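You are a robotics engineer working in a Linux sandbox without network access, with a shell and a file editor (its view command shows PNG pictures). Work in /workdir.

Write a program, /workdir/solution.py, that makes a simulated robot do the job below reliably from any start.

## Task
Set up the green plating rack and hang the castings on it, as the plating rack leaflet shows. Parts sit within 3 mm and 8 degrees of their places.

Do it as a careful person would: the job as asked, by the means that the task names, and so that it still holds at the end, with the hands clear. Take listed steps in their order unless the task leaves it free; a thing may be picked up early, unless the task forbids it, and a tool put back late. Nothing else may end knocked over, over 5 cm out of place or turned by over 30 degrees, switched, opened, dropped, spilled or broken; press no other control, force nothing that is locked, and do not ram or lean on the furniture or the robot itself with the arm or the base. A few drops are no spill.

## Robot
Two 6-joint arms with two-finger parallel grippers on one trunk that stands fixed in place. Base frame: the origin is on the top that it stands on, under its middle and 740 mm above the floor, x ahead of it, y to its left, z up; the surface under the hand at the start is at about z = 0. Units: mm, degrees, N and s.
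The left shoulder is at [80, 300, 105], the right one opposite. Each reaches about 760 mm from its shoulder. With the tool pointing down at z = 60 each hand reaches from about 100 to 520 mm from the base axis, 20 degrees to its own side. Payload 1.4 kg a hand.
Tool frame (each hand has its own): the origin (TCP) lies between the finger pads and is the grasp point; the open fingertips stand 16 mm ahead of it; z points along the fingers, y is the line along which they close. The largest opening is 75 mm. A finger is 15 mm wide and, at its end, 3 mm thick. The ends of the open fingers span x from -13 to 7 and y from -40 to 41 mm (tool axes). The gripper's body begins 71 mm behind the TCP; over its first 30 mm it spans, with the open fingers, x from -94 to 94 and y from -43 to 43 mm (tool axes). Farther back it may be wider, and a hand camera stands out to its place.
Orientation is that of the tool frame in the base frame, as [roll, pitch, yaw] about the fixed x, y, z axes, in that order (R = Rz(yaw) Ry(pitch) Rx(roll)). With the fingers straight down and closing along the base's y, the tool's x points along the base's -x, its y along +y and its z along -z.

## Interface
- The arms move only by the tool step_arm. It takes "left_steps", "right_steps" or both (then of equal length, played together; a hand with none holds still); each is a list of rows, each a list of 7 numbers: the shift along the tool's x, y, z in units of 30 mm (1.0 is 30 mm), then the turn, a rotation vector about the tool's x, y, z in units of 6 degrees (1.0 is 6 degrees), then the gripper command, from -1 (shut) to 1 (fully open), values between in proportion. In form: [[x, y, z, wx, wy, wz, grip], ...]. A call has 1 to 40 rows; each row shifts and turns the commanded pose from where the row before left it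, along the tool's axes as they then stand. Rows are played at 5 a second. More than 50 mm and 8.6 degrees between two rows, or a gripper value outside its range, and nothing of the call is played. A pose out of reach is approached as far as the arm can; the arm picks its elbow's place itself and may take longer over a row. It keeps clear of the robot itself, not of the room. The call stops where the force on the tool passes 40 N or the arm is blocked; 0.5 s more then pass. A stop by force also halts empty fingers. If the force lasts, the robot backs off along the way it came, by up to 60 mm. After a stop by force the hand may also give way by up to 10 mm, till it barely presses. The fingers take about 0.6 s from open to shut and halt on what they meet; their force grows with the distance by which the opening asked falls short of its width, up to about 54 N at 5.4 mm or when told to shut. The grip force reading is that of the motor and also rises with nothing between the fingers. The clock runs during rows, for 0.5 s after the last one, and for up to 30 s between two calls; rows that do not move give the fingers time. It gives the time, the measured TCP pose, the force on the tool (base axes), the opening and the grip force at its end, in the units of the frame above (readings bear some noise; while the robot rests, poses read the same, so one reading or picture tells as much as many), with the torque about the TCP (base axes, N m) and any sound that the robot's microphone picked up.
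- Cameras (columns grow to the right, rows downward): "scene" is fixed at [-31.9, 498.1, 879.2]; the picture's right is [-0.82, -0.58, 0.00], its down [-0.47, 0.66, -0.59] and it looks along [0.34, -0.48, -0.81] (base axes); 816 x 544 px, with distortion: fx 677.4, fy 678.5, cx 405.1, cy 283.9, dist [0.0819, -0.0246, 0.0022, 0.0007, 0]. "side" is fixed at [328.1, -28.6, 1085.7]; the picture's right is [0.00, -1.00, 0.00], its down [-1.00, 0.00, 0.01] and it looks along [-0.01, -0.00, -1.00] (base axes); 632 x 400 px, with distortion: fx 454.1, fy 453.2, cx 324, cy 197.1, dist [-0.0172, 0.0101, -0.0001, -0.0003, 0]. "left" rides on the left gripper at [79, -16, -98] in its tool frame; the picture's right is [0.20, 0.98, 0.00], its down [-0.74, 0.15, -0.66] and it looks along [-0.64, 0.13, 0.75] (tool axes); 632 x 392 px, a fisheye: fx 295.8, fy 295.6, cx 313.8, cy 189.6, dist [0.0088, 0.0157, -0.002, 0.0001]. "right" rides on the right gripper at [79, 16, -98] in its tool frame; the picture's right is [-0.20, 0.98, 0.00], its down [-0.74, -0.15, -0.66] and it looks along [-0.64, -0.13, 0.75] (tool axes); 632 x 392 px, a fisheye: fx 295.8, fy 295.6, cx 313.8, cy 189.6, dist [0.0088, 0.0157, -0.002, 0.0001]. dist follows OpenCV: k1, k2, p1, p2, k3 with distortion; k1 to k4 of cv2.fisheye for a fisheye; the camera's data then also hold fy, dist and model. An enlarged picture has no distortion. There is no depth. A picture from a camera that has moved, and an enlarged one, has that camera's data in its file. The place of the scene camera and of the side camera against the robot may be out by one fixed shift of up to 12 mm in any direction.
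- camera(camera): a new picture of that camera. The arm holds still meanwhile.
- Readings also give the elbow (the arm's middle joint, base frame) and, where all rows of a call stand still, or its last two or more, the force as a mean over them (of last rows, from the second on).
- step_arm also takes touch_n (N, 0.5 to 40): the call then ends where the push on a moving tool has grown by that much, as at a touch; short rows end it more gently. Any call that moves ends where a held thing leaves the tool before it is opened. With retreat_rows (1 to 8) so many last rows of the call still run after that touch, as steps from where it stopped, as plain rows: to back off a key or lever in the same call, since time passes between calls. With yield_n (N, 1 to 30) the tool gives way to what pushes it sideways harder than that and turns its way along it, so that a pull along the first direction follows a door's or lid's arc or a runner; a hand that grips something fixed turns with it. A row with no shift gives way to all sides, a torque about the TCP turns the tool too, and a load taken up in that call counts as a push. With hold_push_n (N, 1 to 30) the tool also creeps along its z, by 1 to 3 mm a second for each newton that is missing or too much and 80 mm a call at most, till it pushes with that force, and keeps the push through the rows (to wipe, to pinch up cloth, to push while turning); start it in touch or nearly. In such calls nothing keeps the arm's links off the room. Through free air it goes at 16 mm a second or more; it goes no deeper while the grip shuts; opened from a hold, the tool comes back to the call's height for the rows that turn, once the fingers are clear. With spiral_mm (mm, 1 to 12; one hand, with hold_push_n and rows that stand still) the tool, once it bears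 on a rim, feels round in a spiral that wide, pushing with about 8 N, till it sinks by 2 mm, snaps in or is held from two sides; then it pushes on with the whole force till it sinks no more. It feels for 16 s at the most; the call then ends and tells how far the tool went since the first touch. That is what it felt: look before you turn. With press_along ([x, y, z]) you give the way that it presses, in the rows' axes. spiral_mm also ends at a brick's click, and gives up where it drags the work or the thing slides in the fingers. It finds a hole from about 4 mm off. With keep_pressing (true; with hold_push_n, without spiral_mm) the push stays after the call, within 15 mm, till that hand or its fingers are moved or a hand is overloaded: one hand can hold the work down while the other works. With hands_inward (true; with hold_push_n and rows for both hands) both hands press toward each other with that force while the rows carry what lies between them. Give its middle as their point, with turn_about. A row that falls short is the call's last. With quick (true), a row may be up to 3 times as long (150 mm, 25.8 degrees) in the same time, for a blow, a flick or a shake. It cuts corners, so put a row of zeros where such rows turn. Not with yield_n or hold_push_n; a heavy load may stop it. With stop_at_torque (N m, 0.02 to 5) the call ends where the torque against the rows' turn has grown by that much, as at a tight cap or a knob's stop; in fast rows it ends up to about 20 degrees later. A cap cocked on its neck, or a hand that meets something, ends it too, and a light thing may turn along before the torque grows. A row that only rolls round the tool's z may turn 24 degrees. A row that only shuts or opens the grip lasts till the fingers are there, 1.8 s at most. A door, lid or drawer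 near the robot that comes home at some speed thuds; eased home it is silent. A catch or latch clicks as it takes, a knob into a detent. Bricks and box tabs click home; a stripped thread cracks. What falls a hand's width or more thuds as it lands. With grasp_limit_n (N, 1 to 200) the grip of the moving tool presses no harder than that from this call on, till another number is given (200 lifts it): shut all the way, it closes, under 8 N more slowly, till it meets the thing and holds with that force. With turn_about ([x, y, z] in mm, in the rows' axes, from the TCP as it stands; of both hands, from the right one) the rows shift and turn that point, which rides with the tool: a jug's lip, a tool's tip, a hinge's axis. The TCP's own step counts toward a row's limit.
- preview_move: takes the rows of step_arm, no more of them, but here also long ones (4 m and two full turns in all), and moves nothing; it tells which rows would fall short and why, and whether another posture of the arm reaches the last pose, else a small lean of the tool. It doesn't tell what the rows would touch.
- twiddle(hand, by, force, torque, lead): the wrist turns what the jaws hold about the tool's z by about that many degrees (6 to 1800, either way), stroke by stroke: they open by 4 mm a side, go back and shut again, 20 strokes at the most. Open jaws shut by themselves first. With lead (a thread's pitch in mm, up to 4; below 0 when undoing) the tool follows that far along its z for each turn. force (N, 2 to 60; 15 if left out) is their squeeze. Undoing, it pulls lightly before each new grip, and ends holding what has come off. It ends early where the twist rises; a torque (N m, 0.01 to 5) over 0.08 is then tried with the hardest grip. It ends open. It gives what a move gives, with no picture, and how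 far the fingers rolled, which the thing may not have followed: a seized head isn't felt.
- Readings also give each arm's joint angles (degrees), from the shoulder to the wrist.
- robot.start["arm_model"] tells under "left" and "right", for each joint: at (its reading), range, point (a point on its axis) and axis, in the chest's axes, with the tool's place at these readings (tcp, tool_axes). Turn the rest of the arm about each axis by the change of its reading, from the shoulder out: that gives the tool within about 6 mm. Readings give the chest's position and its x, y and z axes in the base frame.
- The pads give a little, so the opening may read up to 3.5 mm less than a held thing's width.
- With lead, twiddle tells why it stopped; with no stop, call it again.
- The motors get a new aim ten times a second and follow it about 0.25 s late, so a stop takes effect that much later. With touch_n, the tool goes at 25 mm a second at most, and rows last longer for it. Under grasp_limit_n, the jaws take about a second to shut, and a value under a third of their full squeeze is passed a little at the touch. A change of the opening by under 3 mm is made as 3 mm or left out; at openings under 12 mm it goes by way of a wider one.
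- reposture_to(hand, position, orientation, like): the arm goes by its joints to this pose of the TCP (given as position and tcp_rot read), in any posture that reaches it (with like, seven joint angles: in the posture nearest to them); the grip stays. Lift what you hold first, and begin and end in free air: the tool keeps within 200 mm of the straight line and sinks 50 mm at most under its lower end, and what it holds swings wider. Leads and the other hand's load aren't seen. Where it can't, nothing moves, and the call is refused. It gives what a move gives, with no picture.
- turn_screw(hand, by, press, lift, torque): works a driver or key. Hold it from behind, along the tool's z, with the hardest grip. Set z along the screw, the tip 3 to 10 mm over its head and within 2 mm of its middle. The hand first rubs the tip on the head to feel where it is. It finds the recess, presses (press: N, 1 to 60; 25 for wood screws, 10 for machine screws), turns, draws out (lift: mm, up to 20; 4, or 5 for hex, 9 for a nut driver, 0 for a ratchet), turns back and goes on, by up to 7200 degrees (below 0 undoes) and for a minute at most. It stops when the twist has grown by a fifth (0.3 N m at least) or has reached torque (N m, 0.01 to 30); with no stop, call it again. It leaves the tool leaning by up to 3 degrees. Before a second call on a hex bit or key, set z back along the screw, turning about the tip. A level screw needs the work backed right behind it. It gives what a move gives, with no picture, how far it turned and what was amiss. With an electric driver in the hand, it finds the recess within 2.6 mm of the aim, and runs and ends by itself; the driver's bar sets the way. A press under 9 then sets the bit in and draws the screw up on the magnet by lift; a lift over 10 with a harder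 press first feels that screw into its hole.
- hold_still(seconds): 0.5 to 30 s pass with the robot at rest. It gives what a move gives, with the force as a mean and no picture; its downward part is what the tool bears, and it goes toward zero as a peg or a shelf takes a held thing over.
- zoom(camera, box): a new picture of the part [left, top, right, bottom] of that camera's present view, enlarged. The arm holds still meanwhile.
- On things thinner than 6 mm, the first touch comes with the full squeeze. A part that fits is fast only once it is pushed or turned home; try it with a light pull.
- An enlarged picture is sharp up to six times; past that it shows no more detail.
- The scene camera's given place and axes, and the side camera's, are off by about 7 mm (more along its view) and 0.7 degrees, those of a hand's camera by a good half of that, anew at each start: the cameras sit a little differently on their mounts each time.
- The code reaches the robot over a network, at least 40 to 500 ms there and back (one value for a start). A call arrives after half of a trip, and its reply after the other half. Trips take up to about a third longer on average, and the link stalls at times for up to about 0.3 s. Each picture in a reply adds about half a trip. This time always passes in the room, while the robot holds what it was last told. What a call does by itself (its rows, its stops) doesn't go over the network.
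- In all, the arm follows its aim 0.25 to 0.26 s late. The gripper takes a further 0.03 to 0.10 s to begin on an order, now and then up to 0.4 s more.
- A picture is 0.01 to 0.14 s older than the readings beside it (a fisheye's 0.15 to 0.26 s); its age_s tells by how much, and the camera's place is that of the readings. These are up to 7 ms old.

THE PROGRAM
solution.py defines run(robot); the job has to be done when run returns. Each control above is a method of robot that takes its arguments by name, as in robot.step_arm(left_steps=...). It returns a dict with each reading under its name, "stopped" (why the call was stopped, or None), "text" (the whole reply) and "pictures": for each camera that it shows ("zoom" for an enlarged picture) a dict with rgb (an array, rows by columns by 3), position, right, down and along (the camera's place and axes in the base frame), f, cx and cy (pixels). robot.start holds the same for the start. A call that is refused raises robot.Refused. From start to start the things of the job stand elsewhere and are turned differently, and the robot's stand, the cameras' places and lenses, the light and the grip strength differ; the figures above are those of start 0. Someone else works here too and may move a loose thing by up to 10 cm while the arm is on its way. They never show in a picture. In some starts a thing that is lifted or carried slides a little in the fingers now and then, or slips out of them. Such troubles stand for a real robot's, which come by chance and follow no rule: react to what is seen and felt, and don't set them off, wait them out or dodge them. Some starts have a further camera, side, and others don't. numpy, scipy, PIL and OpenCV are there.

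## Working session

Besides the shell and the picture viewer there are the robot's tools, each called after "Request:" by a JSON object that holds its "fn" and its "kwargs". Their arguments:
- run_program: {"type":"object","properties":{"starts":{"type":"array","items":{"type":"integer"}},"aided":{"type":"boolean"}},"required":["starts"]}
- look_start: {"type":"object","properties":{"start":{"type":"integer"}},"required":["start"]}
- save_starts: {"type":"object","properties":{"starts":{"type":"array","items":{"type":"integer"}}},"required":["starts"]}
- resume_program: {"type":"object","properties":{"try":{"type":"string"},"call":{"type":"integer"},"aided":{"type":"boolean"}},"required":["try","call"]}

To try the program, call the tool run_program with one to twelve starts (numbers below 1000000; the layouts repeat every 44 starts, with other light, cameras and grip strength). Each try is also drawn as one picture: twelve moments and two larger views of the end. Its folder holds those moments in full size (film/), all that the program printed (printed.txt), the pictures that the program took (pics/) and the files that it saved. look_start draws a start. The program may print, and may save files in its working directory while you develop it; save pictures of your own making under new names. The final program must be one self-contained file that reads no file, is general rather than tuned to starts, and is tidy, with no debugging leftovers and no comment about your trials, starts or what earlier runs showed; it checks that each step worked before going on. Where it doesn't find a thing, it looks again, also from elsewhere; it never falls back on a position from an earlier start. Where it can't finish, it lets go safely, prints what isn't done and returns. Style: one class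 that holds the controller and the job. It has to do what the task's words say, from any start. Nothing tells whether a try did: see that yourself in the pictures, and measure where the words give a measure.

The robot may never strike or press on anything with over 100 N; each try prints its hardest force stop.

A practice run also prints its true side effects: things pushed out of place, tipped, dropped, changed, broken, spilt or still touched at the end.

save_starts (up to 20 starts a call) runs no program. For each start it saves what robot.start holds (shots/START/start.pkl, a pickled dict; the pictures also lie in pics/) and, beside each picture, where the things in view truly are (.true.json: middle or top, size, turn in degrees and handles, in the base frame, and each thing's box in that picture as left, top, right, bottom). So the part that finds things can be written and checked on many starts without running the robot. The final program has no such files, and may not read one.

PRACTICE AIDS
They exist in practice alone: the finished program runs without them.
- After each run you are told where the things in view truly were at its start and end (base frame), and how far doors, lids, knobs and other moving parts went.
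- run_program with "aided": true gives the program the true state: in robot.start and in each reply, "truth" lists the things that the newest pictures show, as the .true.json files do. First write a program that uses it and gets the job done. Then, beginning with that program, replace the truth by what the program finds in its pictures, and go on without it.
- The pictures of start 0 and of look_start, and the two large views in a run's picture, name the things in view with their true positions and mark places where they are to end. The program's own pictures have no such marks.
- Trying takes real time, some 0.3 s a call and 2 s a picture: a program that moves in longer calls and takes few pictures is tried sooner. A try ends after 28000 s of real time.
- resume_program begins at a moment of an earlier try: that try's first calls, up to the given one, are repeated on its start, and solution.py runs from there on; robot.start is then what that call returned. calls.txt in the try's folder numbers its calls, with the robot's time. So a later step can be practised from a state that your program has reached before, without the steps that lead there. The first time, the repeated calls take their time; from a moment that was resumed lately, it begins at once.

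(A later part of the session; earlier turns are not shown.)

View /workdir/m.png

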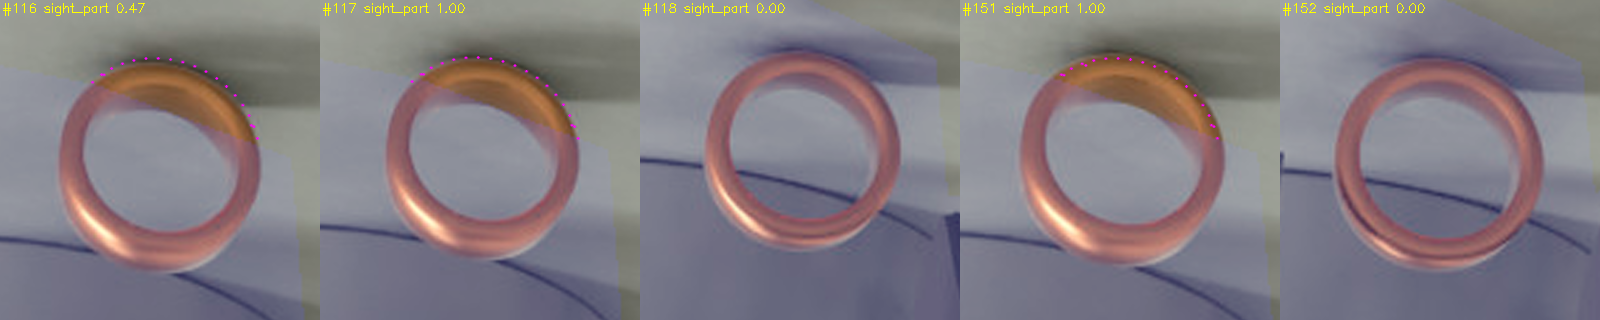

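```bash
cd /workdir && cat > e1.py <<'E'
from ed import *
rep('''    def take_view(self, name, middle, size, focal_limit=np.inf):
        """An enlarged picture of that part of the camera's own."""''','''    def take_view(self, name, middle, size, focal_limit=np.inf, before=None):
        """An enlarged picture of that part of the camera's own."""''')
rep("        view.hidden = self.robot_mask(view)\n        return view\n","        view.hidden = self.robot_mask(view, before=before)\n        return view\n")
rep("def robot_mask(self, view, postures=None):","def robot_mask(self, view, postures=None, before=None):")
rep("        mask = paint(view, balls[:, None, :3] + balls[:, None, 3:] * 1.15 * unit([*CORNERS, *np.eye(3), *-np.eye(3)]))\n",
"        hulls = balls[:, None, :3] + balls[:, None, 3:] * 1.15 * unit([*CORNERS, *np.eye(3), *-np.eye(3)])\n        mask = paint(view, hulls, before=before)\n")
rep('''        distance = np.median(norm(np.asarray(points)[inside] - self.camera_pose(name)[:3, 3], axis=1))
        low, high = at[inside].min(0), at[inside].max(0)
        return self.take_view(name, (low + high) / 2, high - low + 2 * margin * self.lenses[name]['f'] / distance,
                              detail * distance)''','''        camera = self.camera_pose(name)[:3, 3]
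        rays = np.asarray(points)[inside] - camera
        distance, farthest = np.percentile(norm(rays, axis=1), [50, 100])
        low, high = at[inside].min(0), at[inside].max(0)
        return self.take_view(name, (low + high) / 2, high - low + 2 * margin * self.lenses[name]['f'] / distance,
                              detail * distance, camera + unit(rays.mean(0)) * farthest)''')
E
python3 e1.py; grep -n "take_view\|robot_mask" src/* | cut -c1-160; sed -n 60,118p src/p3.py; ./w.sh 28.13 738 746 170 | grep -v "identify\|find_tray\|travel\|check_rack";./w.sh 28.11 88 94 170 | grep -v "identify\|find_tray\|travel\|check_rack"
```

```text
src/dbg.txt:39:    def take_view(s,*a):
src/dbg.txt:40:        v=super().take_view(*a);v.id=D.n;D.n+=1
src/p4.py:19:    def take_view(self, name, middle, size, focal_limit=np.inf, before=None):
src/p4.py:30:        view.hidden = self.robot_mask(view, before=before)
src/p4.py:33:    def robot_mask(self, view, postures=None, before=None):
src/p4.py:53:        return self.take_view(name, (low + high) / 2, high - low + 2 * margin * self.lenses[name]['f'] / distance,
src/p4.py:59:        return [self.take_view(name, np.array([x, height / 2]), np.array([width, height])) for x in middles]
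src/p4.py:154:            view = self.take_view(arm.name, np.array([lens['cx'] + column, lens['cy']]), np.full(2, np.inf))
src/p5.py:190:            view.hidden = self.robot_mask(view, [(idle, q, posed), (arm, goal, tool)])
src/p5.py:230:            side_view.hidden = self.robot_mask(side_view)
                  1 + abs(tilt) / 30 + 3 * (width < 6) + abs(lean) / 12)
            for spot, width, lean in spots for tilt in (0, -30, 35) for face in (1, -1) for end in (1, -1)]


def likenesses(kind):
    """The turns that leave a part as it is."""
    if kind not in RADIUS:
        return np.eye(4)[None]
    return np.array([frame(rz=flip) @ frame(rx=roll) for flip in (0, 180) for roll in range(0, 360, 9)])


PARTS = ['bar', *RADIUS, 'hook']
GRASPS = {kind: grasps(kind) for kind in PARTS}
TURNING_GRASPS = [grasp(frame(z=2, rz=way), tilt, 1.5, 12, 11.8, abs(tilt - 45) / 15)
                  for tilt in (45, 35, 60) for way in (0, 90, -90, 180)]
SHIFTING_GRASPS = {kind: GRASPS[kind] + shifting_grasps(kind) for kind in PARTS}
LIKENESSES = {kind: likenesses(kind) for kind in PARTS}
TRAY_SLOTS = [(kind, frame(x, y, 5 + RADIUS[kind])) for kind, y in (('medium hoop', -3.8), ('large hoop', 52.2))
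              for x in (-60, -20, 20, 60)]

SPARE_OPENING = {False: 14., True: 10.}  # on the table and at the rack
BACK_OFF = 28.
ATTEMPTS = 10
TIGHT = 20.  # the cost of a reach that leaves no margin
THREADING = {'ring': 9.5, 'medium hoop': 11., 'large hoop': 11.}  # how high a casting is held to pass the prong's lip
SEAT_PLAY = {'bar': [2., 1., .5], 'hook': [3., 3., 6.], **dict.fromkeys(RADIUS, [1., 1., 6.])}  # likely turns
PARKED = np.array([0., -25, 110, 80, 0, 0])
MAST = np.array([[np.interp(z, [90, 570, 760], [0, -168, -120]), 0, z, 48 if z < 60 else 32] for z in range(0, 760, 30)])
FEET = np.array([[60, side * y, z, 50] for side in (1, -1) for y, z in ((235, 30), (365, 30), (300, 60), (300, 130))])
# An arm's errors: joint offsets, sag and play, then the tool's pose and the foot's place.
ARM_SIGMAS = np.r_[[2.] * 6, [.15] * 6, [.12] * 6, [1.5] * 3, [.4] * 3, [3.] * 3]
ARM_GUESS = np.r_[[0.] * 12, [-.14, -.04, -.04, -.12, -.14, -.18], [0.] * 9]
# A joint's lag: its friction, the friction's growth with load, its sag under the arm's weight and under a bar's;
# then the drift of the command.
LAG_GUESS = np.r_[.38, .17, .45, .54, .63, .58, 0, .12, .07, .28, .33, 0, 0, -.026, -.028, -.04, -.06, 0,
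                  0, .03, .047, .35, .48, .45, 0, 0, 0]
LAG_SIGMAS = np.r_[[.13] * 6, 0, .02, .03, .08, .1, 0, [.03] * 6, 0, .012, .015, .1, .1, .1, [.3] * 3]
WEIGHT = {'bar': 1., 'hook': .17, **dict.fromkeys(RADIUS, .05)}
LEAST_STEP = np.array([.12, .35, .25, .15, .15, .15])  # friction lets no joint move by less
REACH = np.array([7., 7, 6, 4, 4, 2.5])  # mm for a degree of each joint
HOME_GROUND = CORNERS[::2, :2] * [400, 385] + [140, 0]  # what the arms cover at the start
MAP_LOW, MAP_HIGH, MAP_CELL = np.array([-40, -800]), np.array([800, 800]), 4
MAP_CELLS = np.mgrid[MAP_LOW[0]:MAP_HIGH[0]:MAP_CELL, MAP_LOW[1]:MAP_HIGH[1]:MAP_CELL, 0:1][..., 0].transpose(1, 2, 0)


def map_cells(points):
    return tuple(np.clip((points[:, :2] - MAP_LOW) / MAP_CELL + .5, 0, np.subtract(MAP_CELLS.shape[:2], 1)).astype(int).T)


def cheapest(options):
    return min(options, key=lambda option: option.cost, default=None)


class Setback(Exception):
    """A step did not work out; the job looks again and goes on."""


class PlatingRackJob:
    def __init__(self, robot):
[738] fit#613 gauged_view green v338scene .97 n517 [.08 -.62 -.08 0 -.01 -.1]
[739] fit#614 gauged_view green v339side .99 n762 [-.54 -.27 .5 .04 .07 -.08]
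[739] REVIEW large hoop [-.4 .5 -.] 1 yaw 1 s1.21 TRUE [-.6 1 .4 1 23.]
[739] REVIEW large hoop [0 .4 .] 1 yaw 1 s1.39 TRUE [-.6 1 .4 -1 23.]
[739] REVIEW large hoop [-.3 .3 .1] 1 yaw 1 s1.20 TRUE [-.6 0 .4 0 2.]
[739] REVIEW large hoop [-.6 .7 -.] 1 yaw 0 s1.26 TRUE [-.6 1 .4 0 2.]
[739] plan hook
[739] -> left [113 119 6.] grasp [0 12 5 77 77 -64.] via False 7.3
[739] pick left hook 
[744] fit#643 part hook .02 n125 [111.7 120.6 6.3 98.8]
[744] fit#644 part hook .17 n119 [125.9 129 8.6 88.3]
[744] !! pick the hook is not where it was
[744] PRINT the hook is not where it was
[744] recover
[745] survey
[88] inspect left bar
[89] fit#66 rack green .98 n349 [.46 -.32 -.35 -.13 -.07 .05]
[90] fit#67 rack green .97 n302 [-.11 -.14 -.17 -.19 .2 .1]
[90] fit#68 at_rack cbar .88 n153 [.33 .97 -1.26 .11 .25 .14]
[90] fit#69 refit cbar .90 n304 [-.38 -.78 -.79 .24 -.65 -.05]
[90] MISS bar [-.3 .6 .3] [.8 .4] yaw -0 TRUE [-.1 1.5 -.1 0 .]
[90] plan bar
[90] -> right [97 34 9.] grasp [0 31 14 127 -127 .] via (array([170., ., 9.]), 0) 4.9
[90] pick right bar 
[94] fit#70 part cbar .00 n177 [98.1 34.5 9 2.6]
[94] fit#71 part cbar .47 n180 [100.8 32.4 14.8 1.6]
[94] is [89.0, 45.0, 9.0, -86.0, 0]
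[94] !! pick the bar is not where it was
[94] PRINT the bar is not where it was
[94] recover
```

```bash
cd /workdir && ./w.sh 28.13 745 765 150 | grep  "identify hook\|->\|part hook\|CORRECT" | head; ./w.sh 28.11 95 125 150 | grep  "identify bar\|\] ->\|part cbar\|CORRECT\| is " | head; python3 v.py s400 r28.13 643 644 r28.11 70 71
```

```text
[750] fit#648 identify hook v343scene .12 n143 [170.6 -83.9 6.4 -92.9]
[751] fit#650 identify hook v344side .96 n162 [162.9 127.5 6.3 88.9]
[752] fit#652 identify hook v345side .99 n158 [246.4 -144.3 6.3 38.1]
[752] -> left [163 127 6.] grasp [0 13 2 69 69 -69.] via False 7.6
[756] fit#653 part hook .95 n132 [164.3 127.3 7.3 88.9]
[756] CORRECT left [167 127 19.] [-1.1 .2 -1.1] [-.1 0 -.]
[758] fit#654 part hook .93 n113 [164.5 127.4 7.2 88.9]
[759] settle 0 [.7 0 -.5 0 -.1 .1] -> [.7 0 -.5 0 -.1 .1] F [.1, .3, 1.5]
[102] fit#84 identify bar v56side 1.00 n238 [99.1 47.9 9.6 -177.9]
[103] fit#85 identify bar v57side 1.00 n238 [474.2 188.3 9 93.6]
[109] -> right [99 48 10.] grasp [0 31 14 127 -127 .] via (array([170., ., 9.]), 0) 7.9
[113] fit#98 part cbar .63 n185 [100.4 49.4 9 1.9]
[113] CORRECT right [97 79 24.] [-1.4 -1.5 .6] [-.5 -.5 .3]
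[113] is [89.0, 45.0, 9.0, -86.0, 0]
[115] fit#99 part cbar .67 n169 [99.9 49.4 10 2.1]
[115] is [89.0, 45.0, 9.0, -86.0, 0]
[116] settle 0 [-.2 -.1 -1 0 .2 .1] -> [-.2 -.1 -1 0 .2 .1] F [.1, .2, 2.0]
[121] settle 0 [.4 1.7 -.4 .3 0 .] -> [.4 1.7 -.4 .3 0 .] F [-.2, .6, 1.5]
```

View /workdir/m.png

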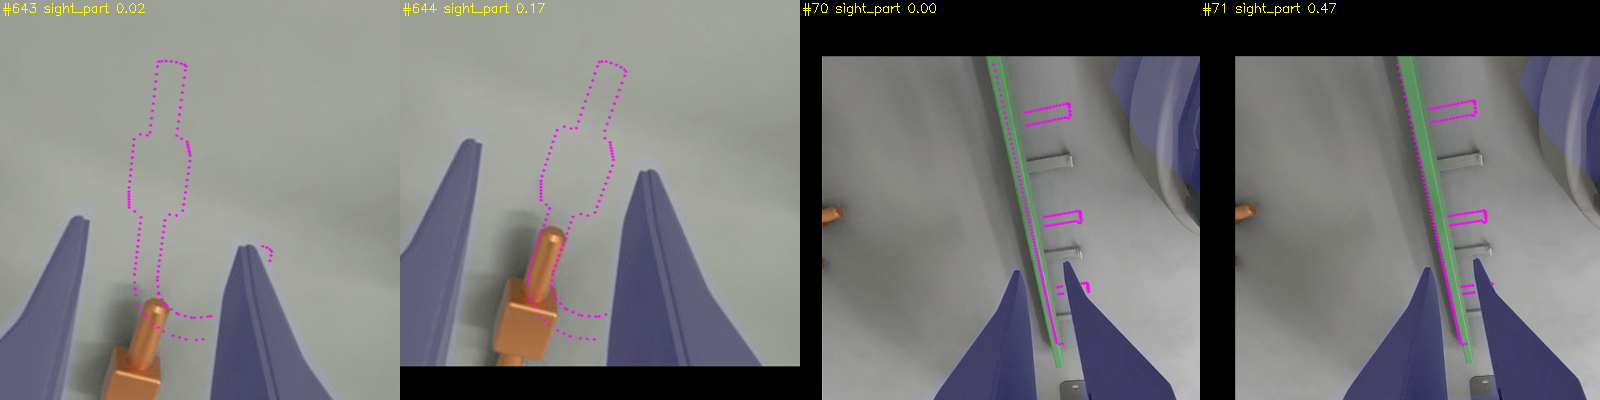

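```bash
cd /workdir && ./w.sh 28.8 425 475 170 | grep -v "identify\|find_tray\|travel\|check_rack\|rack green"; cat src/dbg.txt | sed -n 1,200p | cut -c1-200 | grep -n "bumps\|enough"
```

```text
[425] fit#332 part large hoop .69 n115 [268.8 -105.4 26.5 2.5]
[425] is [259.0, -108.0, 23.0, -89.0, 0]
[427] settle 1 [1.4 2.4 1.1 -.5 .5 .3] -> [-.1 -1.1 .5 .1 -.4 -.1] F [.3, .2, -.1]
[428] grip 0 34.6 
[429] seat_part left large hoop
[432] fit#334 held large hoop .64 n177 [-1.88 -.12 .22 0 -.01 -.]
[433] settle 0 [-.4 -.4 -1.3 0 .1 .1] -> [-.4 -.4 -1.3 0 .1 .1] F [-.2, -2.2, 1.5]
[436] fit#337 held large hoop .64 n168 [-1.37 -.13 .22 .01 0 -.]
[436] fit#338 refit large hoop .86 n36 [1.75 .26 -.2 0 -.01 -.02]
[436] seen True [-2.2 -4.4 10.8] TRUE [-3.2 -3.6 11.4 0 8.]
[436] settle 0 [-.2 -.4 -1.4 -.1 .1 -.3] -> [-.2 -.4 -1.4 -.1 .1 -.3] F [-1.5, -.2, .7]
[439] fit#341 held large hoop .49 n160 [-2.82 -.55 .82 .01 0 .]
[439] fit#342 held large hoop .55 n163 [-1.78 -.46 .74 .06 4.87 1.07]
[439] fit#343 held large hoop .54 n144 [-2.63 -.46 2.11 .51 5.67 1.87]
[439] fit#344 held large hoop .59 n170 [-1.01 -.38 .3 1.83 -1.16 1.52]
[439] fit#345 held large hoop .51 n121 [-1.59 0 -.07 -1.2 6.95 1.3]
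[439] fit#346 held large hoop .68 n146 [-1.18 -.5 .39 1.98 -4.22 3.26]
[439] fit#347 refit large hoop .35 n26 [6.04 .62 1.97 .09 -.78 .37]
[439] seen True [.8 -3.8 7.4] TRUE [-.3 -2.5 5.4 0 8.]
[443] settle 4 [1.1 -.3 1.2 2.9 24.9 6.5] -> [-1 -5.8 1.8 -1.5 .8 -.9] F [-4.2, 1.8, 10.1]
[443] BLOCKED [-1 -5.8 1.8 -1.5 .8 -.9] TRUE [-1 -10.6 9.4 -5 25.] F [-4.2, 1.8, 10.1]
[444] BLOCKED [-2.4 -7.8 5.1 -1.1 .8 -1.6] TRUE [-1 -11.6 9.4 -6 25.] F [-5.4, 7.6, 18.8]
[445] settle 0 [.5 2.1 -1.4 .5 -.4 .4] -> [.5 2.1 -1.4 .5 -.4 .4] F [1.4, .5, -2.4]
[446] !! seat_part the large hoop does not go into its seat
[446] PRINT the large hoop does not go into its seat
[446] recover
[446] set_down left
[449] settle 0 [.9 .6 -1 .1 0 -.1] -> [.9 .6 -1 .1 0 -.1] F [-.2, -.4, 1.7]
[452] TOUCH -1.4 [.2 -.6 2 0 -.6 -.4] F [.2, 2.3, 9.3]
[453] before [-2.4 -7.8 5.1 -1.1 .8 -1.6] TRUE [-1 -11.6 9.4 -6 25.]
[454] grip 50.0 49.7 TRUE [-34.6 64.3 -30.6 -88 6.]
[455] survey
[465] plan large hoop
[465] -> left [308 -103 23.] grasp [-8 0 8 0 135 .] via False 6.4
[465] pick left large hoop 
[470] fit#362 part large hoop .79 n128 [306.5 -103.5 26.5 2.6]
[470] CORRECT left [300 -103 31.] [1.5 .5 -3.7] [.1 .1 -.4]
[470] is [299.0, -107.0, 23.0, -89.0, 0]
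[472] fit#363 part large hoop .77 n125 [308.4 -103.4 26.4 2.6]
[472] is [299.0, -107.0, 23.0, -89.0, 0]
[473] settle 0 [-.2 -.1 .4 -.1 0 -.1] -> [-.2 -.1 .4 -.1 0 -.1] F [.1, -.2, 1.9]
[474] grip 0 34.6 
[475] seat_part left large hoop
87:        if D.bad>MAXBAD or sum(len(a.bumps) for a in s.arms)>2: raise KeyError('enough')
```

```bash
cd /workdir && sed -n 176,480p src/p3.py
```

```text
        true = q + own[:6] + own[6:12] * gravity(chain(arm.side, q)) + own[12:18] * play
        return frame(*own[24:]) @ chain(arm.side, true)[-1] @ frame(*own[18:24]) @ arm.trim

    def solve(self, arm, pose):
        """The joint readings at which the tool truly has this pose."""
        q = ideal = angles_for(arm.side, pose)
        for _ in range(3):
            if leeway(q) > -10:
                q = q + ideal - angles_for(arm.side, self.tool_pose(arm, q))
        return q

    @staticmethod
    def lag_terms(arm, q, way):
        """What each joint's lag depends on, and the covariance of what that leaves open."""
        frames = chain(arm.side, q)
        load, drift = gravity(frames), np.linalg.pinv(jacobian(frames, frames[-1, :3, 3]))[:, :3]
        burden = WEIGHT[arm.held.kind] * jacobian(frames, (frames[-1] @ arm.hold)[:3, 3])[2] if arm.held else np.zeros(6)
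        return (np.hstack([np.diag(way), np.diag(way * abs(load)), np.diag(load), np.diag(burden), drift]),
                .5 ** 2 * drift @ drift.T + np.diag(np.square([.04, .08, .08, .14, .13, .14])))

    def lag(self, arm, q, way):
        """How far each joint comes to rest behind its command."""
        return self.lag_terms(arm, q, way)[0] @ arm.lag

    def learn_lag(self, arm, way):
        arm.lag_cov[-3:, -3:] += .15 ** 2 * np.eye(3)
        terms, noise = self.lag_terms(arm, arm.q, way)
        moved = way != 0
        terms, surprise = terms[moved], (arm.aim - arm.q - terms @ arm.lag)[moved]
        weight = inv(terms @ arm.lag_cov @ terms.T + noise[moved][:, moved])
        gain = arm.lag_cov @ terms.T @ weight
        arm.lag = arm.lag + gain @ surprise / max(1, np.sqrt(surprise @ weight @ surprise / 15))
        arm.lag_cov -= gain @ terms @ arm.lag_cov

    def play_rows(self, arm, aims, **options):
        poses = [chain(arm.side, q)[-1] for q in [arm.aim] + aims]
        rows = [[*map(float, twist(inv(a) @ b) / [30, 30, 30, 6, 6, 6]), arm.grip / 37.5 - 1]
                for a, b in zip(poses, poses[1:])]
        for first in range(0, len(rows), 40):
            reply = self.robot.step_arm(**{arm.name + '_steps': rows[first:first + 40]}, **options)
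            self.read(reply)
            arm.aim = aims[first:first + 40][-1]
            if reply['stopped'] or 'leant' in reply['text'] or 'short' in reply['text']:
                arm.bumps.append(arm.q)
            if reply['stopped'] or 'short' in reply['text']:
                arm.in_step, self.busy = False, None
                if 'other arm' in reply['text']:
                    self.arm_room = min(self.arm_room + 8, 54)
                if "robot's body" in reply['text']:
                    arm.body_room = min(arm.body_room + 6, 30)
                raise Setback(f"the {arm.name} arm stopped: {reply['stopped'] or 'a row fell short'}")

    def drive(self, arm, path, pace=30., free=True):
        """Moves smoothly through these joint readings, by up to `pace` mm a row, aiming ahead by the joints' lag."""
        self.get_in_step(arm)
        aims, lengths, q, play, slack = [arm.aim], [0.], arm.q, arm.play, self.errors[arm.part][12:18]
        for target in path:
            change = target - q - slack * play
            way = np.sign(change) * (abs(change) > .6 * LEAST_STEP)
            before, q, play = q, np.where(way, target - slack * way, q), np.where(way, way, play)
            taut = before + self.lag(arm, before, .7 * way)
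            aims.append(np.where(way * (aims[-1] - taut) > 0, aims[-1], taut))
            aim, least = q + self.lag(arm, q, way), aims[-1] + np.clip(q - before, -.4, .4) * .7
            aims.append(np.clip(np.where(way * (least - aim) > 0, least, aim), LOWEST, HIGHEST))
        for a, b in zip(aims, aims[1:]):
            poses = [chain(arm.side, q)[-1] for q in np.linspace(a, b, 7)]
            steps = np.array([twist(inv(c) @ d) for c, d in zip(poses, poses[1:])]) * [1, 1, 1, 5, 5, 5]
            lengths.append(lengths[-1] + 6 * norm(steps.reshape(-1, 3), axis=1).max() + 1e-6)
        times = np.linspace(0, 1, 4 + int(1.5 * lengths[-1] / pace))[1:]
        along = lengths[-1] * np.r_[times ** 2 * (3 - 2 * times), 1]
        self.play_rows(arm, list(np.array([np.interp(along, lengths, column) for column in np.transpose(aims)]).T))
        self.learn_lag(arm, free * way * (way * (arm.q - before) > .25))

    def glide(self, arm, poses, pace=8., free=True):
        """Moves the tool through these poses in straight lines."""
        here, path = self.tool_pose(arm), []
        for pose in poses:
            change = twist(inv(here) @ pose)
            shares = np.linspace(0, 1, 2 + int(max(norm(change[:3]) / 30, norm(change[3:]) / 6)))[1:]
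            path += [self.solve(arm, here @ frame(*share * change)) for share in shares]
            here = pose
        if leeway(np.array(path)).min() < -1:
            raise Setback(f'out of reach of the {arm.name} arm')
        self.drive(arm, path, pace, free)

    def settle(self, arm, target, about, tolerance, free=True):
        """Nudges the fewest joints until the tool is at `target`, within a tolerance that holds in the frame `about`."""
        rider, tolerance, misses = inv(target) @ about, np.array(tolerance, float), [np.inf] * 3
        for _ in range(6 if free else 3):
            here = self.tool_pose(arm) @ rider
            miss = twist(inv(here) @ about) / tolerance
            misses.append(norm(miss))
            if abs(miss).max() < 1 or misses[-1] > .9 * misses[-4 if free else -3]:
                return
            rows = np.kron(np.eye(2), here[:3, :3].T) @ jacobian(chain(arm.side, arm.q), here[:3, 3]) / tolerance[:, None]
            choices, noise = [(miss @ miss, np.zeros(6))], self.lag_terms(arm, arm.q, np.zeros(6))[1]
            for used in list(itertools.product((False, True), repeat=6))[1:]:
                step = np.linalg.lstsq(rows * used, miss, rcond=None)[0] * used
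                step = np.sign(step) * np.maximum(abs(step), LEAST_STEP)
                choices.append((np.sum((miss - rows @ step) ** 2) + .6 * np.sum(rows * used @ noise * rows * used), step))
            step = min(choices, key=lambda choice: choice[0])[1]
            if not step.any():
                return
            self.drive(arm, [arm.q + self.errors[arm.part][12:18] * arm.play + step], 5., free)

    def set_grip(self, arm, opening):
        self.get_in_step(arm)
        arm.grip = float(np.clip(opening, 0, 75))
        self.play_rows(arm, [arm.aim] * 3)

    def get_in_step(self, arm, afresh=False):
        """Gives the arm a command that is known exactly, since rows only count from the last one and drift."""
        if arm.in_step and not afresh:
            return
        aim, doubt = np.clip(arm.q, LOWEST + .5, HIGHEST - .5), 0.
        pose = chain(arm.side, aim)[-1]
        turned = Rotation.from_matrix(pose[:3, :3]).as_euler('xyz', degrees=True)
        try:
            self.read(self.robot.reposture_to(hand=arm.name, position=pose[:3, 3].tolist(),
                                              orientation=turned.tolist(), like=arm.told))
        except self.robot.Refused:
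            if arm.in_step:
                return
            doubt = 6.
        arm.aim, arm.in_step, arm.lag = aim, True, np.r_[arm.lag[:-3], 0, 0, 0]
        arm.lag_cov[-3:], arm.lag_cov[:, -3:] = 0, 0
        arm.lag_cov[-3:, -3:] = doubt ** 2 * np.eye(3)

    # ------------------------------------------------------------ keeping clear

    def body_balls(self, arm, q, tool, opening, first_link=10):
        hand = hand_balls(arm.side, round(opening))
        return np.vstack([np.c_[apply(tool, hand[:, :3]), hand[:, 3]], link_balls(chain(arm.side, q))[first_link:]])

    def other(self, arm):
        return self.arms[arm.side > 0]

    def robot_balls(self, arms):
        """Balls that cover the mast and, with the room that the robot keeps around them, these arms as they stand."""
        balls = np.vstack([np.zeros((0, 4))] + [self.body_balls(arm, arm.q, self.tool_pose(arm), 75, 0) for arm in arms])
        balls[balls[:, 3] < 1, 3] = 20
        return np.vstack([MAST, balls[balls[:, 3] > 6] + [0, 0, 0, self.arm_room]])

    def body_gap(self, arm, q):
        """The distance from the open hand to its upper arm, to the feet of arms and mast, and to former stops."""
        frames = chain(arm.side, q)
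        hand, own = self.body_balls(arm, q, frames[-1], 75, -5), np.vstack([link_balls(frames)[:10], MAST[:4], FEET])
        return min([(cdist(hand[:, :3], own[:, :3]) - hand[:, 3:] - own[:, 3]).min()]
                   + [norm((q - bump) * REACH) / 2 - 10 for bump in arm.bumps])

    def clutter_gap(self, balls, cautious):
        """The distance to things that are not the job's.  They are taken to slope, or to be sheer if `cautious`."""
        depth, tall = self.clutter_depth[map_cells(balls)], self.clutter_tall[map_cells(balls)]
        above = np.where(tall, balls[:, 2] - 330 if cautious else (balls[:, 2] - 12 - 1.45 * depth) / 1.76, np.inf)
        return (np.maximum(-depth, np.minimum(above, balls[:, 2] - 22)) - balls[:, 3]).min()

    def gap(self, balls, others, ignored=(), enough=10., cautious=False):
        """The least distance from these balls to the table, the walls, the things about and the balls `others`."""
        sides = (-balls[:, :2] @ self.walls[:, :2].T - self.walls[:, 2]).min(1, initial=1e3) - .6 * balls[:, 3]
        gap = min(enough, (np.minimum(balls[:, 2], sides) - balls[:, 3]).min(), self.clutter_gap(balls, cautious))
        low, high = (balls[:, :3] - balls[:, 3:]).min(0), (balls[:, :3] + balls[:, 3:]).max(0)
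        others = others[box_distance(others[:, :3] - (low + high) / 2, (high - low) / 2) < others[:, 3] + gap]
        if len(others):
            gap = min(gap, (cdist(balls[:, :3], others[:, :3]) - balls[:, 3:] - others[:, 3]).min())
        for thing in self.things:
            shape = SHAPES[thing.kind]
            middle, size = apply(thing.pose, shape.middle), abs(thing.pose[:3, :3]) @ shape.half + 25
            if (middle + size > low).all() and (middle - size < high).all() and all(thing is not x for x in ignored):
                gap = gap_to(shape, thing.pose, balls, gap)
        return gap

    def gap_at(self, arm, q, others, cautious):
        tool = self.tool_pose(arm, q)
        balls = self.body_balls(arm, q, tool, max(arm.grip, arm.opening))
        if arm.held:
            load = SHAPES[arm.held.kind].balls
            balls = np.vstack([balls, np.c_[apply(tool @ arm.hold, load[:, :3]), load[:, 3]]])
        return self.gap(balls, others, [arm.held], min(16., self.body_gap(arm, q) + 10 - arm.body_room), cautious)

    def route(self, arm, goal, cautious):
        """Joint readings that lead to the goal clear of everything, or None."""
        others = self.robot_balls([self.other(arm)])
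        ends = [arm.q, goal]
        end_gaps = [self.gap_at(arm, q, others, cautious) for q in ends]
        rng = np.random.default_rng(len(self.things))
        nodes = ends + [q + [0, -lift, fold, 0, 0, 0] for q in ends for lift in (7, 15, 28) for fold in (-10, 0, 18)]
        nodes += [np.r_[q[0], PARKED[1:4] + [0, -raised, 0], q[4:] * roll] for q in ends for raised in (0, 25) for roll in (0, 1)]
        nodes += [arm.q + (goal - arm.q) * share + rng.normal([0, -15, -5, 0, 0, 0], [12, 14, 18, 15, 12, 15])
                  for share in np.linspace(0, 1, 40)]
        nodes += [self.solve(arm, frame(-back, 0, up) @ self.tool_pose(arm, q) @ frame(z=-out))
                  for q in ends for back, up, out in ((0, 45, 0), (0, 100, 0), (0, 0, 50), (0, 0, 110), (70, 30, 0))]

        def has_room(q):
            needed = min(gap - 2 + norm((q - end) * REACH) / 8 for gap, end in zip(end_gaps, ends))
            needed = min(needed, 13) if cautious else min(needed, 2 + needed / 4, 9)
            return self.gap_at(arm, q, others, cautious) >= needed

        nodes = np.array(ends + [q for q in nodes[2:] if leeway(q) > 3 and q[1] > PARKED[1] - 8 and has_room(q)])
        lengths = cdist(nodes * REACH, nodes * REACH) + 25
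        cleared = set()

        def is_clear(a, b):
            if all(map(has_room, rng.permutation(np.linspace(nodes[a], nodes[b], 2 + int(lengths[a, b] / 18))[1:-1]))):
                cleared.add((a, b))
            else:
                lengths[a, b] = lengths[b, a] = np.inf
            return (a, b) in cleared

        for _ in range(250):
            following, path = dijkstra(lengths, indices=1, return_predecessors=True)[1], [0]
            if following[0] < 0:
                break
            while path[-1] != 1:
                path.append(following[path[-1]])
            if all(leg in cleared or is_clear(*leg) for leg in zip(path, path[1:])):
                return list(nodes[path[1:]])
        return None

    def travel(self, arm, goal, grip=None, insist=True):
        """Goes to these joint readings by a clear way; if it insists, the other arm has to swing out of that."""
        if leeway(goal) < 0:
            raise Setback(f'out of reach of the {arm.name} arm')
        arm.grip = arm.grip if grip is None else float(grip)
        path = self.route(arm, goal, True) or self.route(arm, goal, False)
        if not path and insist:
            self.park(self.other(arm), -50 * arm.side, insist=False)
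            path = self.route(arm, goal, False)
        if not path:
            raise Setback(f'no clear way for the {arm.name} arm')
        self.drive(arm, path, 24. if arm.held else 36.)

    def idle_swing(self, arm):
        toward = self.rack.pose[:2, 3] - np.multiply(JOINTS[0][0][:2], [1, arm.side])
        return np.degrees(np.arctan2(toward[1], toward[0])) + 42 * arm.side

    def stand_by(self, arm, postures, others=None, insist=True):
        """Brings an arm to the first of these postures for which there is room."""
        others = self.robot_balls([self.other(arm)]) if others is None else others
        goal = max(postures, key=lambda q: self.gap_at(arm, q, others, True))
        if abs(goal - arm.q).max() > 4:
            self.travel(arm, goal, insist=insist)

    def park(self, arm, swing=None, others=None, insist=True):
        """Folds an arm up, facing as near to `swing` as there is room; by default away from the rack."""
        swing = self.idle_swing(arm) if swing is None else swing
        self.stand_by(arm, [PARKED + [swing + turn, 0, -raised, 0, 0, 0] for turn in sorted(range(-60, 61, 15), key=abs)
                            for raised in (0, 25)], others, insist)

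    def room_for(self, arm, tool):
        """The balls that the other arm has to keep clear of when this one goes to that pose."""
        return np.vstack([self.robot_balls([arm]), self.body_balls(arm, self.solve(arm, tool), tool, 75) + [0, 0, 0, self.arm_room + 18]])

    def make_way(self, arm, tool):
        """Parks the other arm unless it is idle and well clear of where this one is going."""
        idle, others = self.other(arm), self.room_for(arm, tool)
        if self.busy is not arm or self.gap_at(idle, idle.q, others, False) < 15:
            self.park(idle, others=others)
        self.busy = arm
```

```bash
cd /workdir && ./w.sh 28.14 590 602 260 | grep -v "fit#"; grep -h "text" runs/02[3-8]*/log.txt | sed -E 's/^\[[^]]*\] //; s/[-0-9.]+/N/g' | cut -c1-200 | sort | uniq -c | sort -rn | head -12
```

```text
[590] CORRECT right [128 174 22.] [-1.1 -2.2 -1.] [-.2 -.2 -.]
[593] settle 0 [.4 1.2 -.5 -.2 0 -.] -> [.4 1.2 -.5 -.2 0 -.] F [.4, 2.7, 1.0]
[594] grip 0 3.4 
[596] PRINT the hook has shifted in the right hand
[596] recover
[596] set_down right
[596] travel right
[598] settle 0 [.3 -.3 0 0 -.1 -.1] -> [.3 -.3 0 0 -.1 -.1] F [-.4, .5, 1.3]
[599] text ['stopped in row 7 (right hand): the held thing left the tool']
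[599] !! set_down the right arm stopped: stopped in row 7 (right hand): the held thing left the tool
[599] PRINT the right arm stopped: stopped in row 7 (right hand): the held thing left the tool
[601] grip 15.6 16.0 
[602] survey
[602] travel left
     10   text step_arm ['left hand out of reach, approached as far as the arm can: row N (row N: the arm would meet the other arm; short by N mm and N degrees)']
      2   text step_arm ['the right forearm leant on something, up to N N']
      2   text step_arm ["left hand out of reach, approached as far as the arm can: row N (row N: the arm would meet the robot's body; short by N mm and N degrees)"]
      1   text step_arm ['the left forearm leant on something, up to N N', 'stopped in row N (left hand): the arm was blocked; the commanded pose is now the measured one']
      1   text step_arm ['stopped in row N (right hand): the held thing left the tool; the commanded pose is now the measured one']
      1   text step_arm ['left hand out of reach, approached as far as the arm can: row N (row N: joint N at its end (N is at the shoulder); short by N mm and N degrees)']
```

```bash
cd /workdir && cat > e1.py <<'E'
from ed import *
rep("            if reply['stopped'] or 'leant' in reply['text'] or 'short' in reply['text']:\n                arm.bumps.append(arm.q)\n            if reply['stopped'] or 'short' in reply['text']:\n",
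"            halted = reply['stopped'] or 'short' in reply['text']\n            if halted and 'left the tool' not in reply['text'] or 'leant' in reply['text']:\n                arm.bumps.append(arm.q)\n            if halted:\n")
rep('''def likeliest(fits, colour):
    """The first of these fits unless a later one is clearly better; None if none is good."""''','''def likeliest(fits, colour, margin=.12):
    """The first of these fits unless it lacks that margin and a later one is clearly better; None if none is good."""''')
rep("        if best.score > GOOD_SCORE[colour] + .12:","        if best.score > GOOD_SCORE[colour] + margin:")
rep("def sight_held(self, arm, view=None):","def sight_held(self, arm, view=None, margin=.12):")
rep("likeliest(itertools.starmap(tipped, ways), SHAPES[kind].colour)","likeliest(itertools.starmap(tipped, ways), SHAPES[kind].colour, margin)")
rep("            found = self.sight_held(arm, view)\n","            found = self.sight_held(arm, view, .12 * (thing.kind not in RADIUS))\n")
rep('''        if look:
            self.sight_at_rack(arm, arm.held, free)
        if not tolerance:
            return True
''','''        hold = arm.hold
        if look:
            self.sight_at_rack(arm, arm.held, free)
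        if not tolerance:
            return True
        if norm(twist(inv(hold) @ arm.hold)[3:]) > 12:  # too much to make up for so near to the rack
            arm.hold = hold
            return False
''')
rep("sum(len(a.bumps) for a in s.arms)>2","sum(len(a.bumps) for a in s.arms)>4")
rep("ATTEMPTS = 10","ATTEMPTS = 12")
E
python3 e1.py; sed -i 's/ATTEMPTS=8/ATTEMPTS=10/' t.py; ./mk.sh; python3 chk.py; ./fk.sh 15 17; cp -r src old/src_029
```

```text
2254 solution.py
undefined set() unused set()
{'setback'} unused {'_'}
2
15 [390, 46, 0] ok 52s T b x2, 
```

```bash
cd /workdir && cat fk.sh; sed -n 60,100p fake.py; timeout 400 python3 fake.py 17 2>&1 | tail -5
```

```text
#!/bin/bash
export OMP_NUM_THREADS=1; echo $@ | tr ' ' '\n' | xargs -P2 -n1 python3 fake.py > /tmp/f1 2>&1; grep -c " ok " /tmp/f1; sed -E 's/via [a-z]( x[0-9])?(, )?//g' /tmp/f1 | grep -vE "ok [0-9]+s (T h( x2)?)?(, )?$" | cut -c1-200
    for v in j.overviews:
        for b in j.warm_blobs(v):
            if j.missing('hook') and 45<b.length<80 and b.width<45 and j.clutter_at(b.middle)<22 and b.middle[1]<330:
                f=j.identify(v,'hook',b)
                if f.score>.6: j.note('hook',frame(z=6.5-f.pose[2,3])@f.pose)
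    j.map_clutter()
    def free(t,P,m):
        b=SHAPES[t.kind].balls[:,:3] if t.kind!='frame' else SHAPES['tray'].balls[:,:3]*[85/80,125/76,1];b=np.c_[apply(P,b)[:,:2],np.full((len(b),2),m)];return j.gap(b,MAST,[t],0.)>=0
    while j.missing('hook'):
        P=frame(*g.uniform([110,-330],[450,100]),rz=g.uniform(0,360))@resting('hook')[g.integers(2)]
        if free(Bag(kind='hook'),P,12): j.note('hook',P)
    t={'m':j.rack,'n':j.loose('tray')[0]}.get(tag[-1])
    for _ in range(300*bool(t)):
        a=g.uniform(0,6.3);P=frame(*g.uniform(30,80)*np.array([np.cos(a),np.sin(a)]))@t.pose@frame(rz=g.uniform(-8,8))
        if free(t,P,5):
            t.pose=P;j.errors[-3:]=*j.rack.pose[:2,3],heading(j.rack.pose);j.open_table|=ndimage.binary_dilation(j.open_table,iterations=6);break
    for k in RADIUS if tag[-1]=='f' else ():
        t=j.loose(k)[0]
        while 1:
            P=frame(*g.uniform([170,-230],[400,100]),3.5,ry=90)
            if free(t,P,4): t.pose=P;break
    for a in j.arms: j.errors[a.part][:6]=g.normal(0,1.7,6);a.q=PARKED.copy()
    return j
if __name__=='__main__':
  for tag in sys.argv[1:]:
    t0=time.time();j=make(tag);OUT.clear();r='ok'
    try:
        for k in range(5): j.complete([s for s in j.seats if s.kind in PARTS[:k+1]])
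        if not all(j.is_done(s) for s in j.seats): r='UNDONE'
    except KeyError as e: r=e
    sys.stdout.write(f"{tag} {j.errors[-3:].round().astype(int).tolist()} {r} {time.time()-t0:.0f}s "+', '.join(o.replace('the ','')+(f' x{OUT.count(o)}' if OUT.count(o)>1 else '') for o in dict.fromkeys(OUT))+'\n');sys.stdout.flush()
17 [379, 45, 8] ok 64s via r x2, via l x3, via h
```

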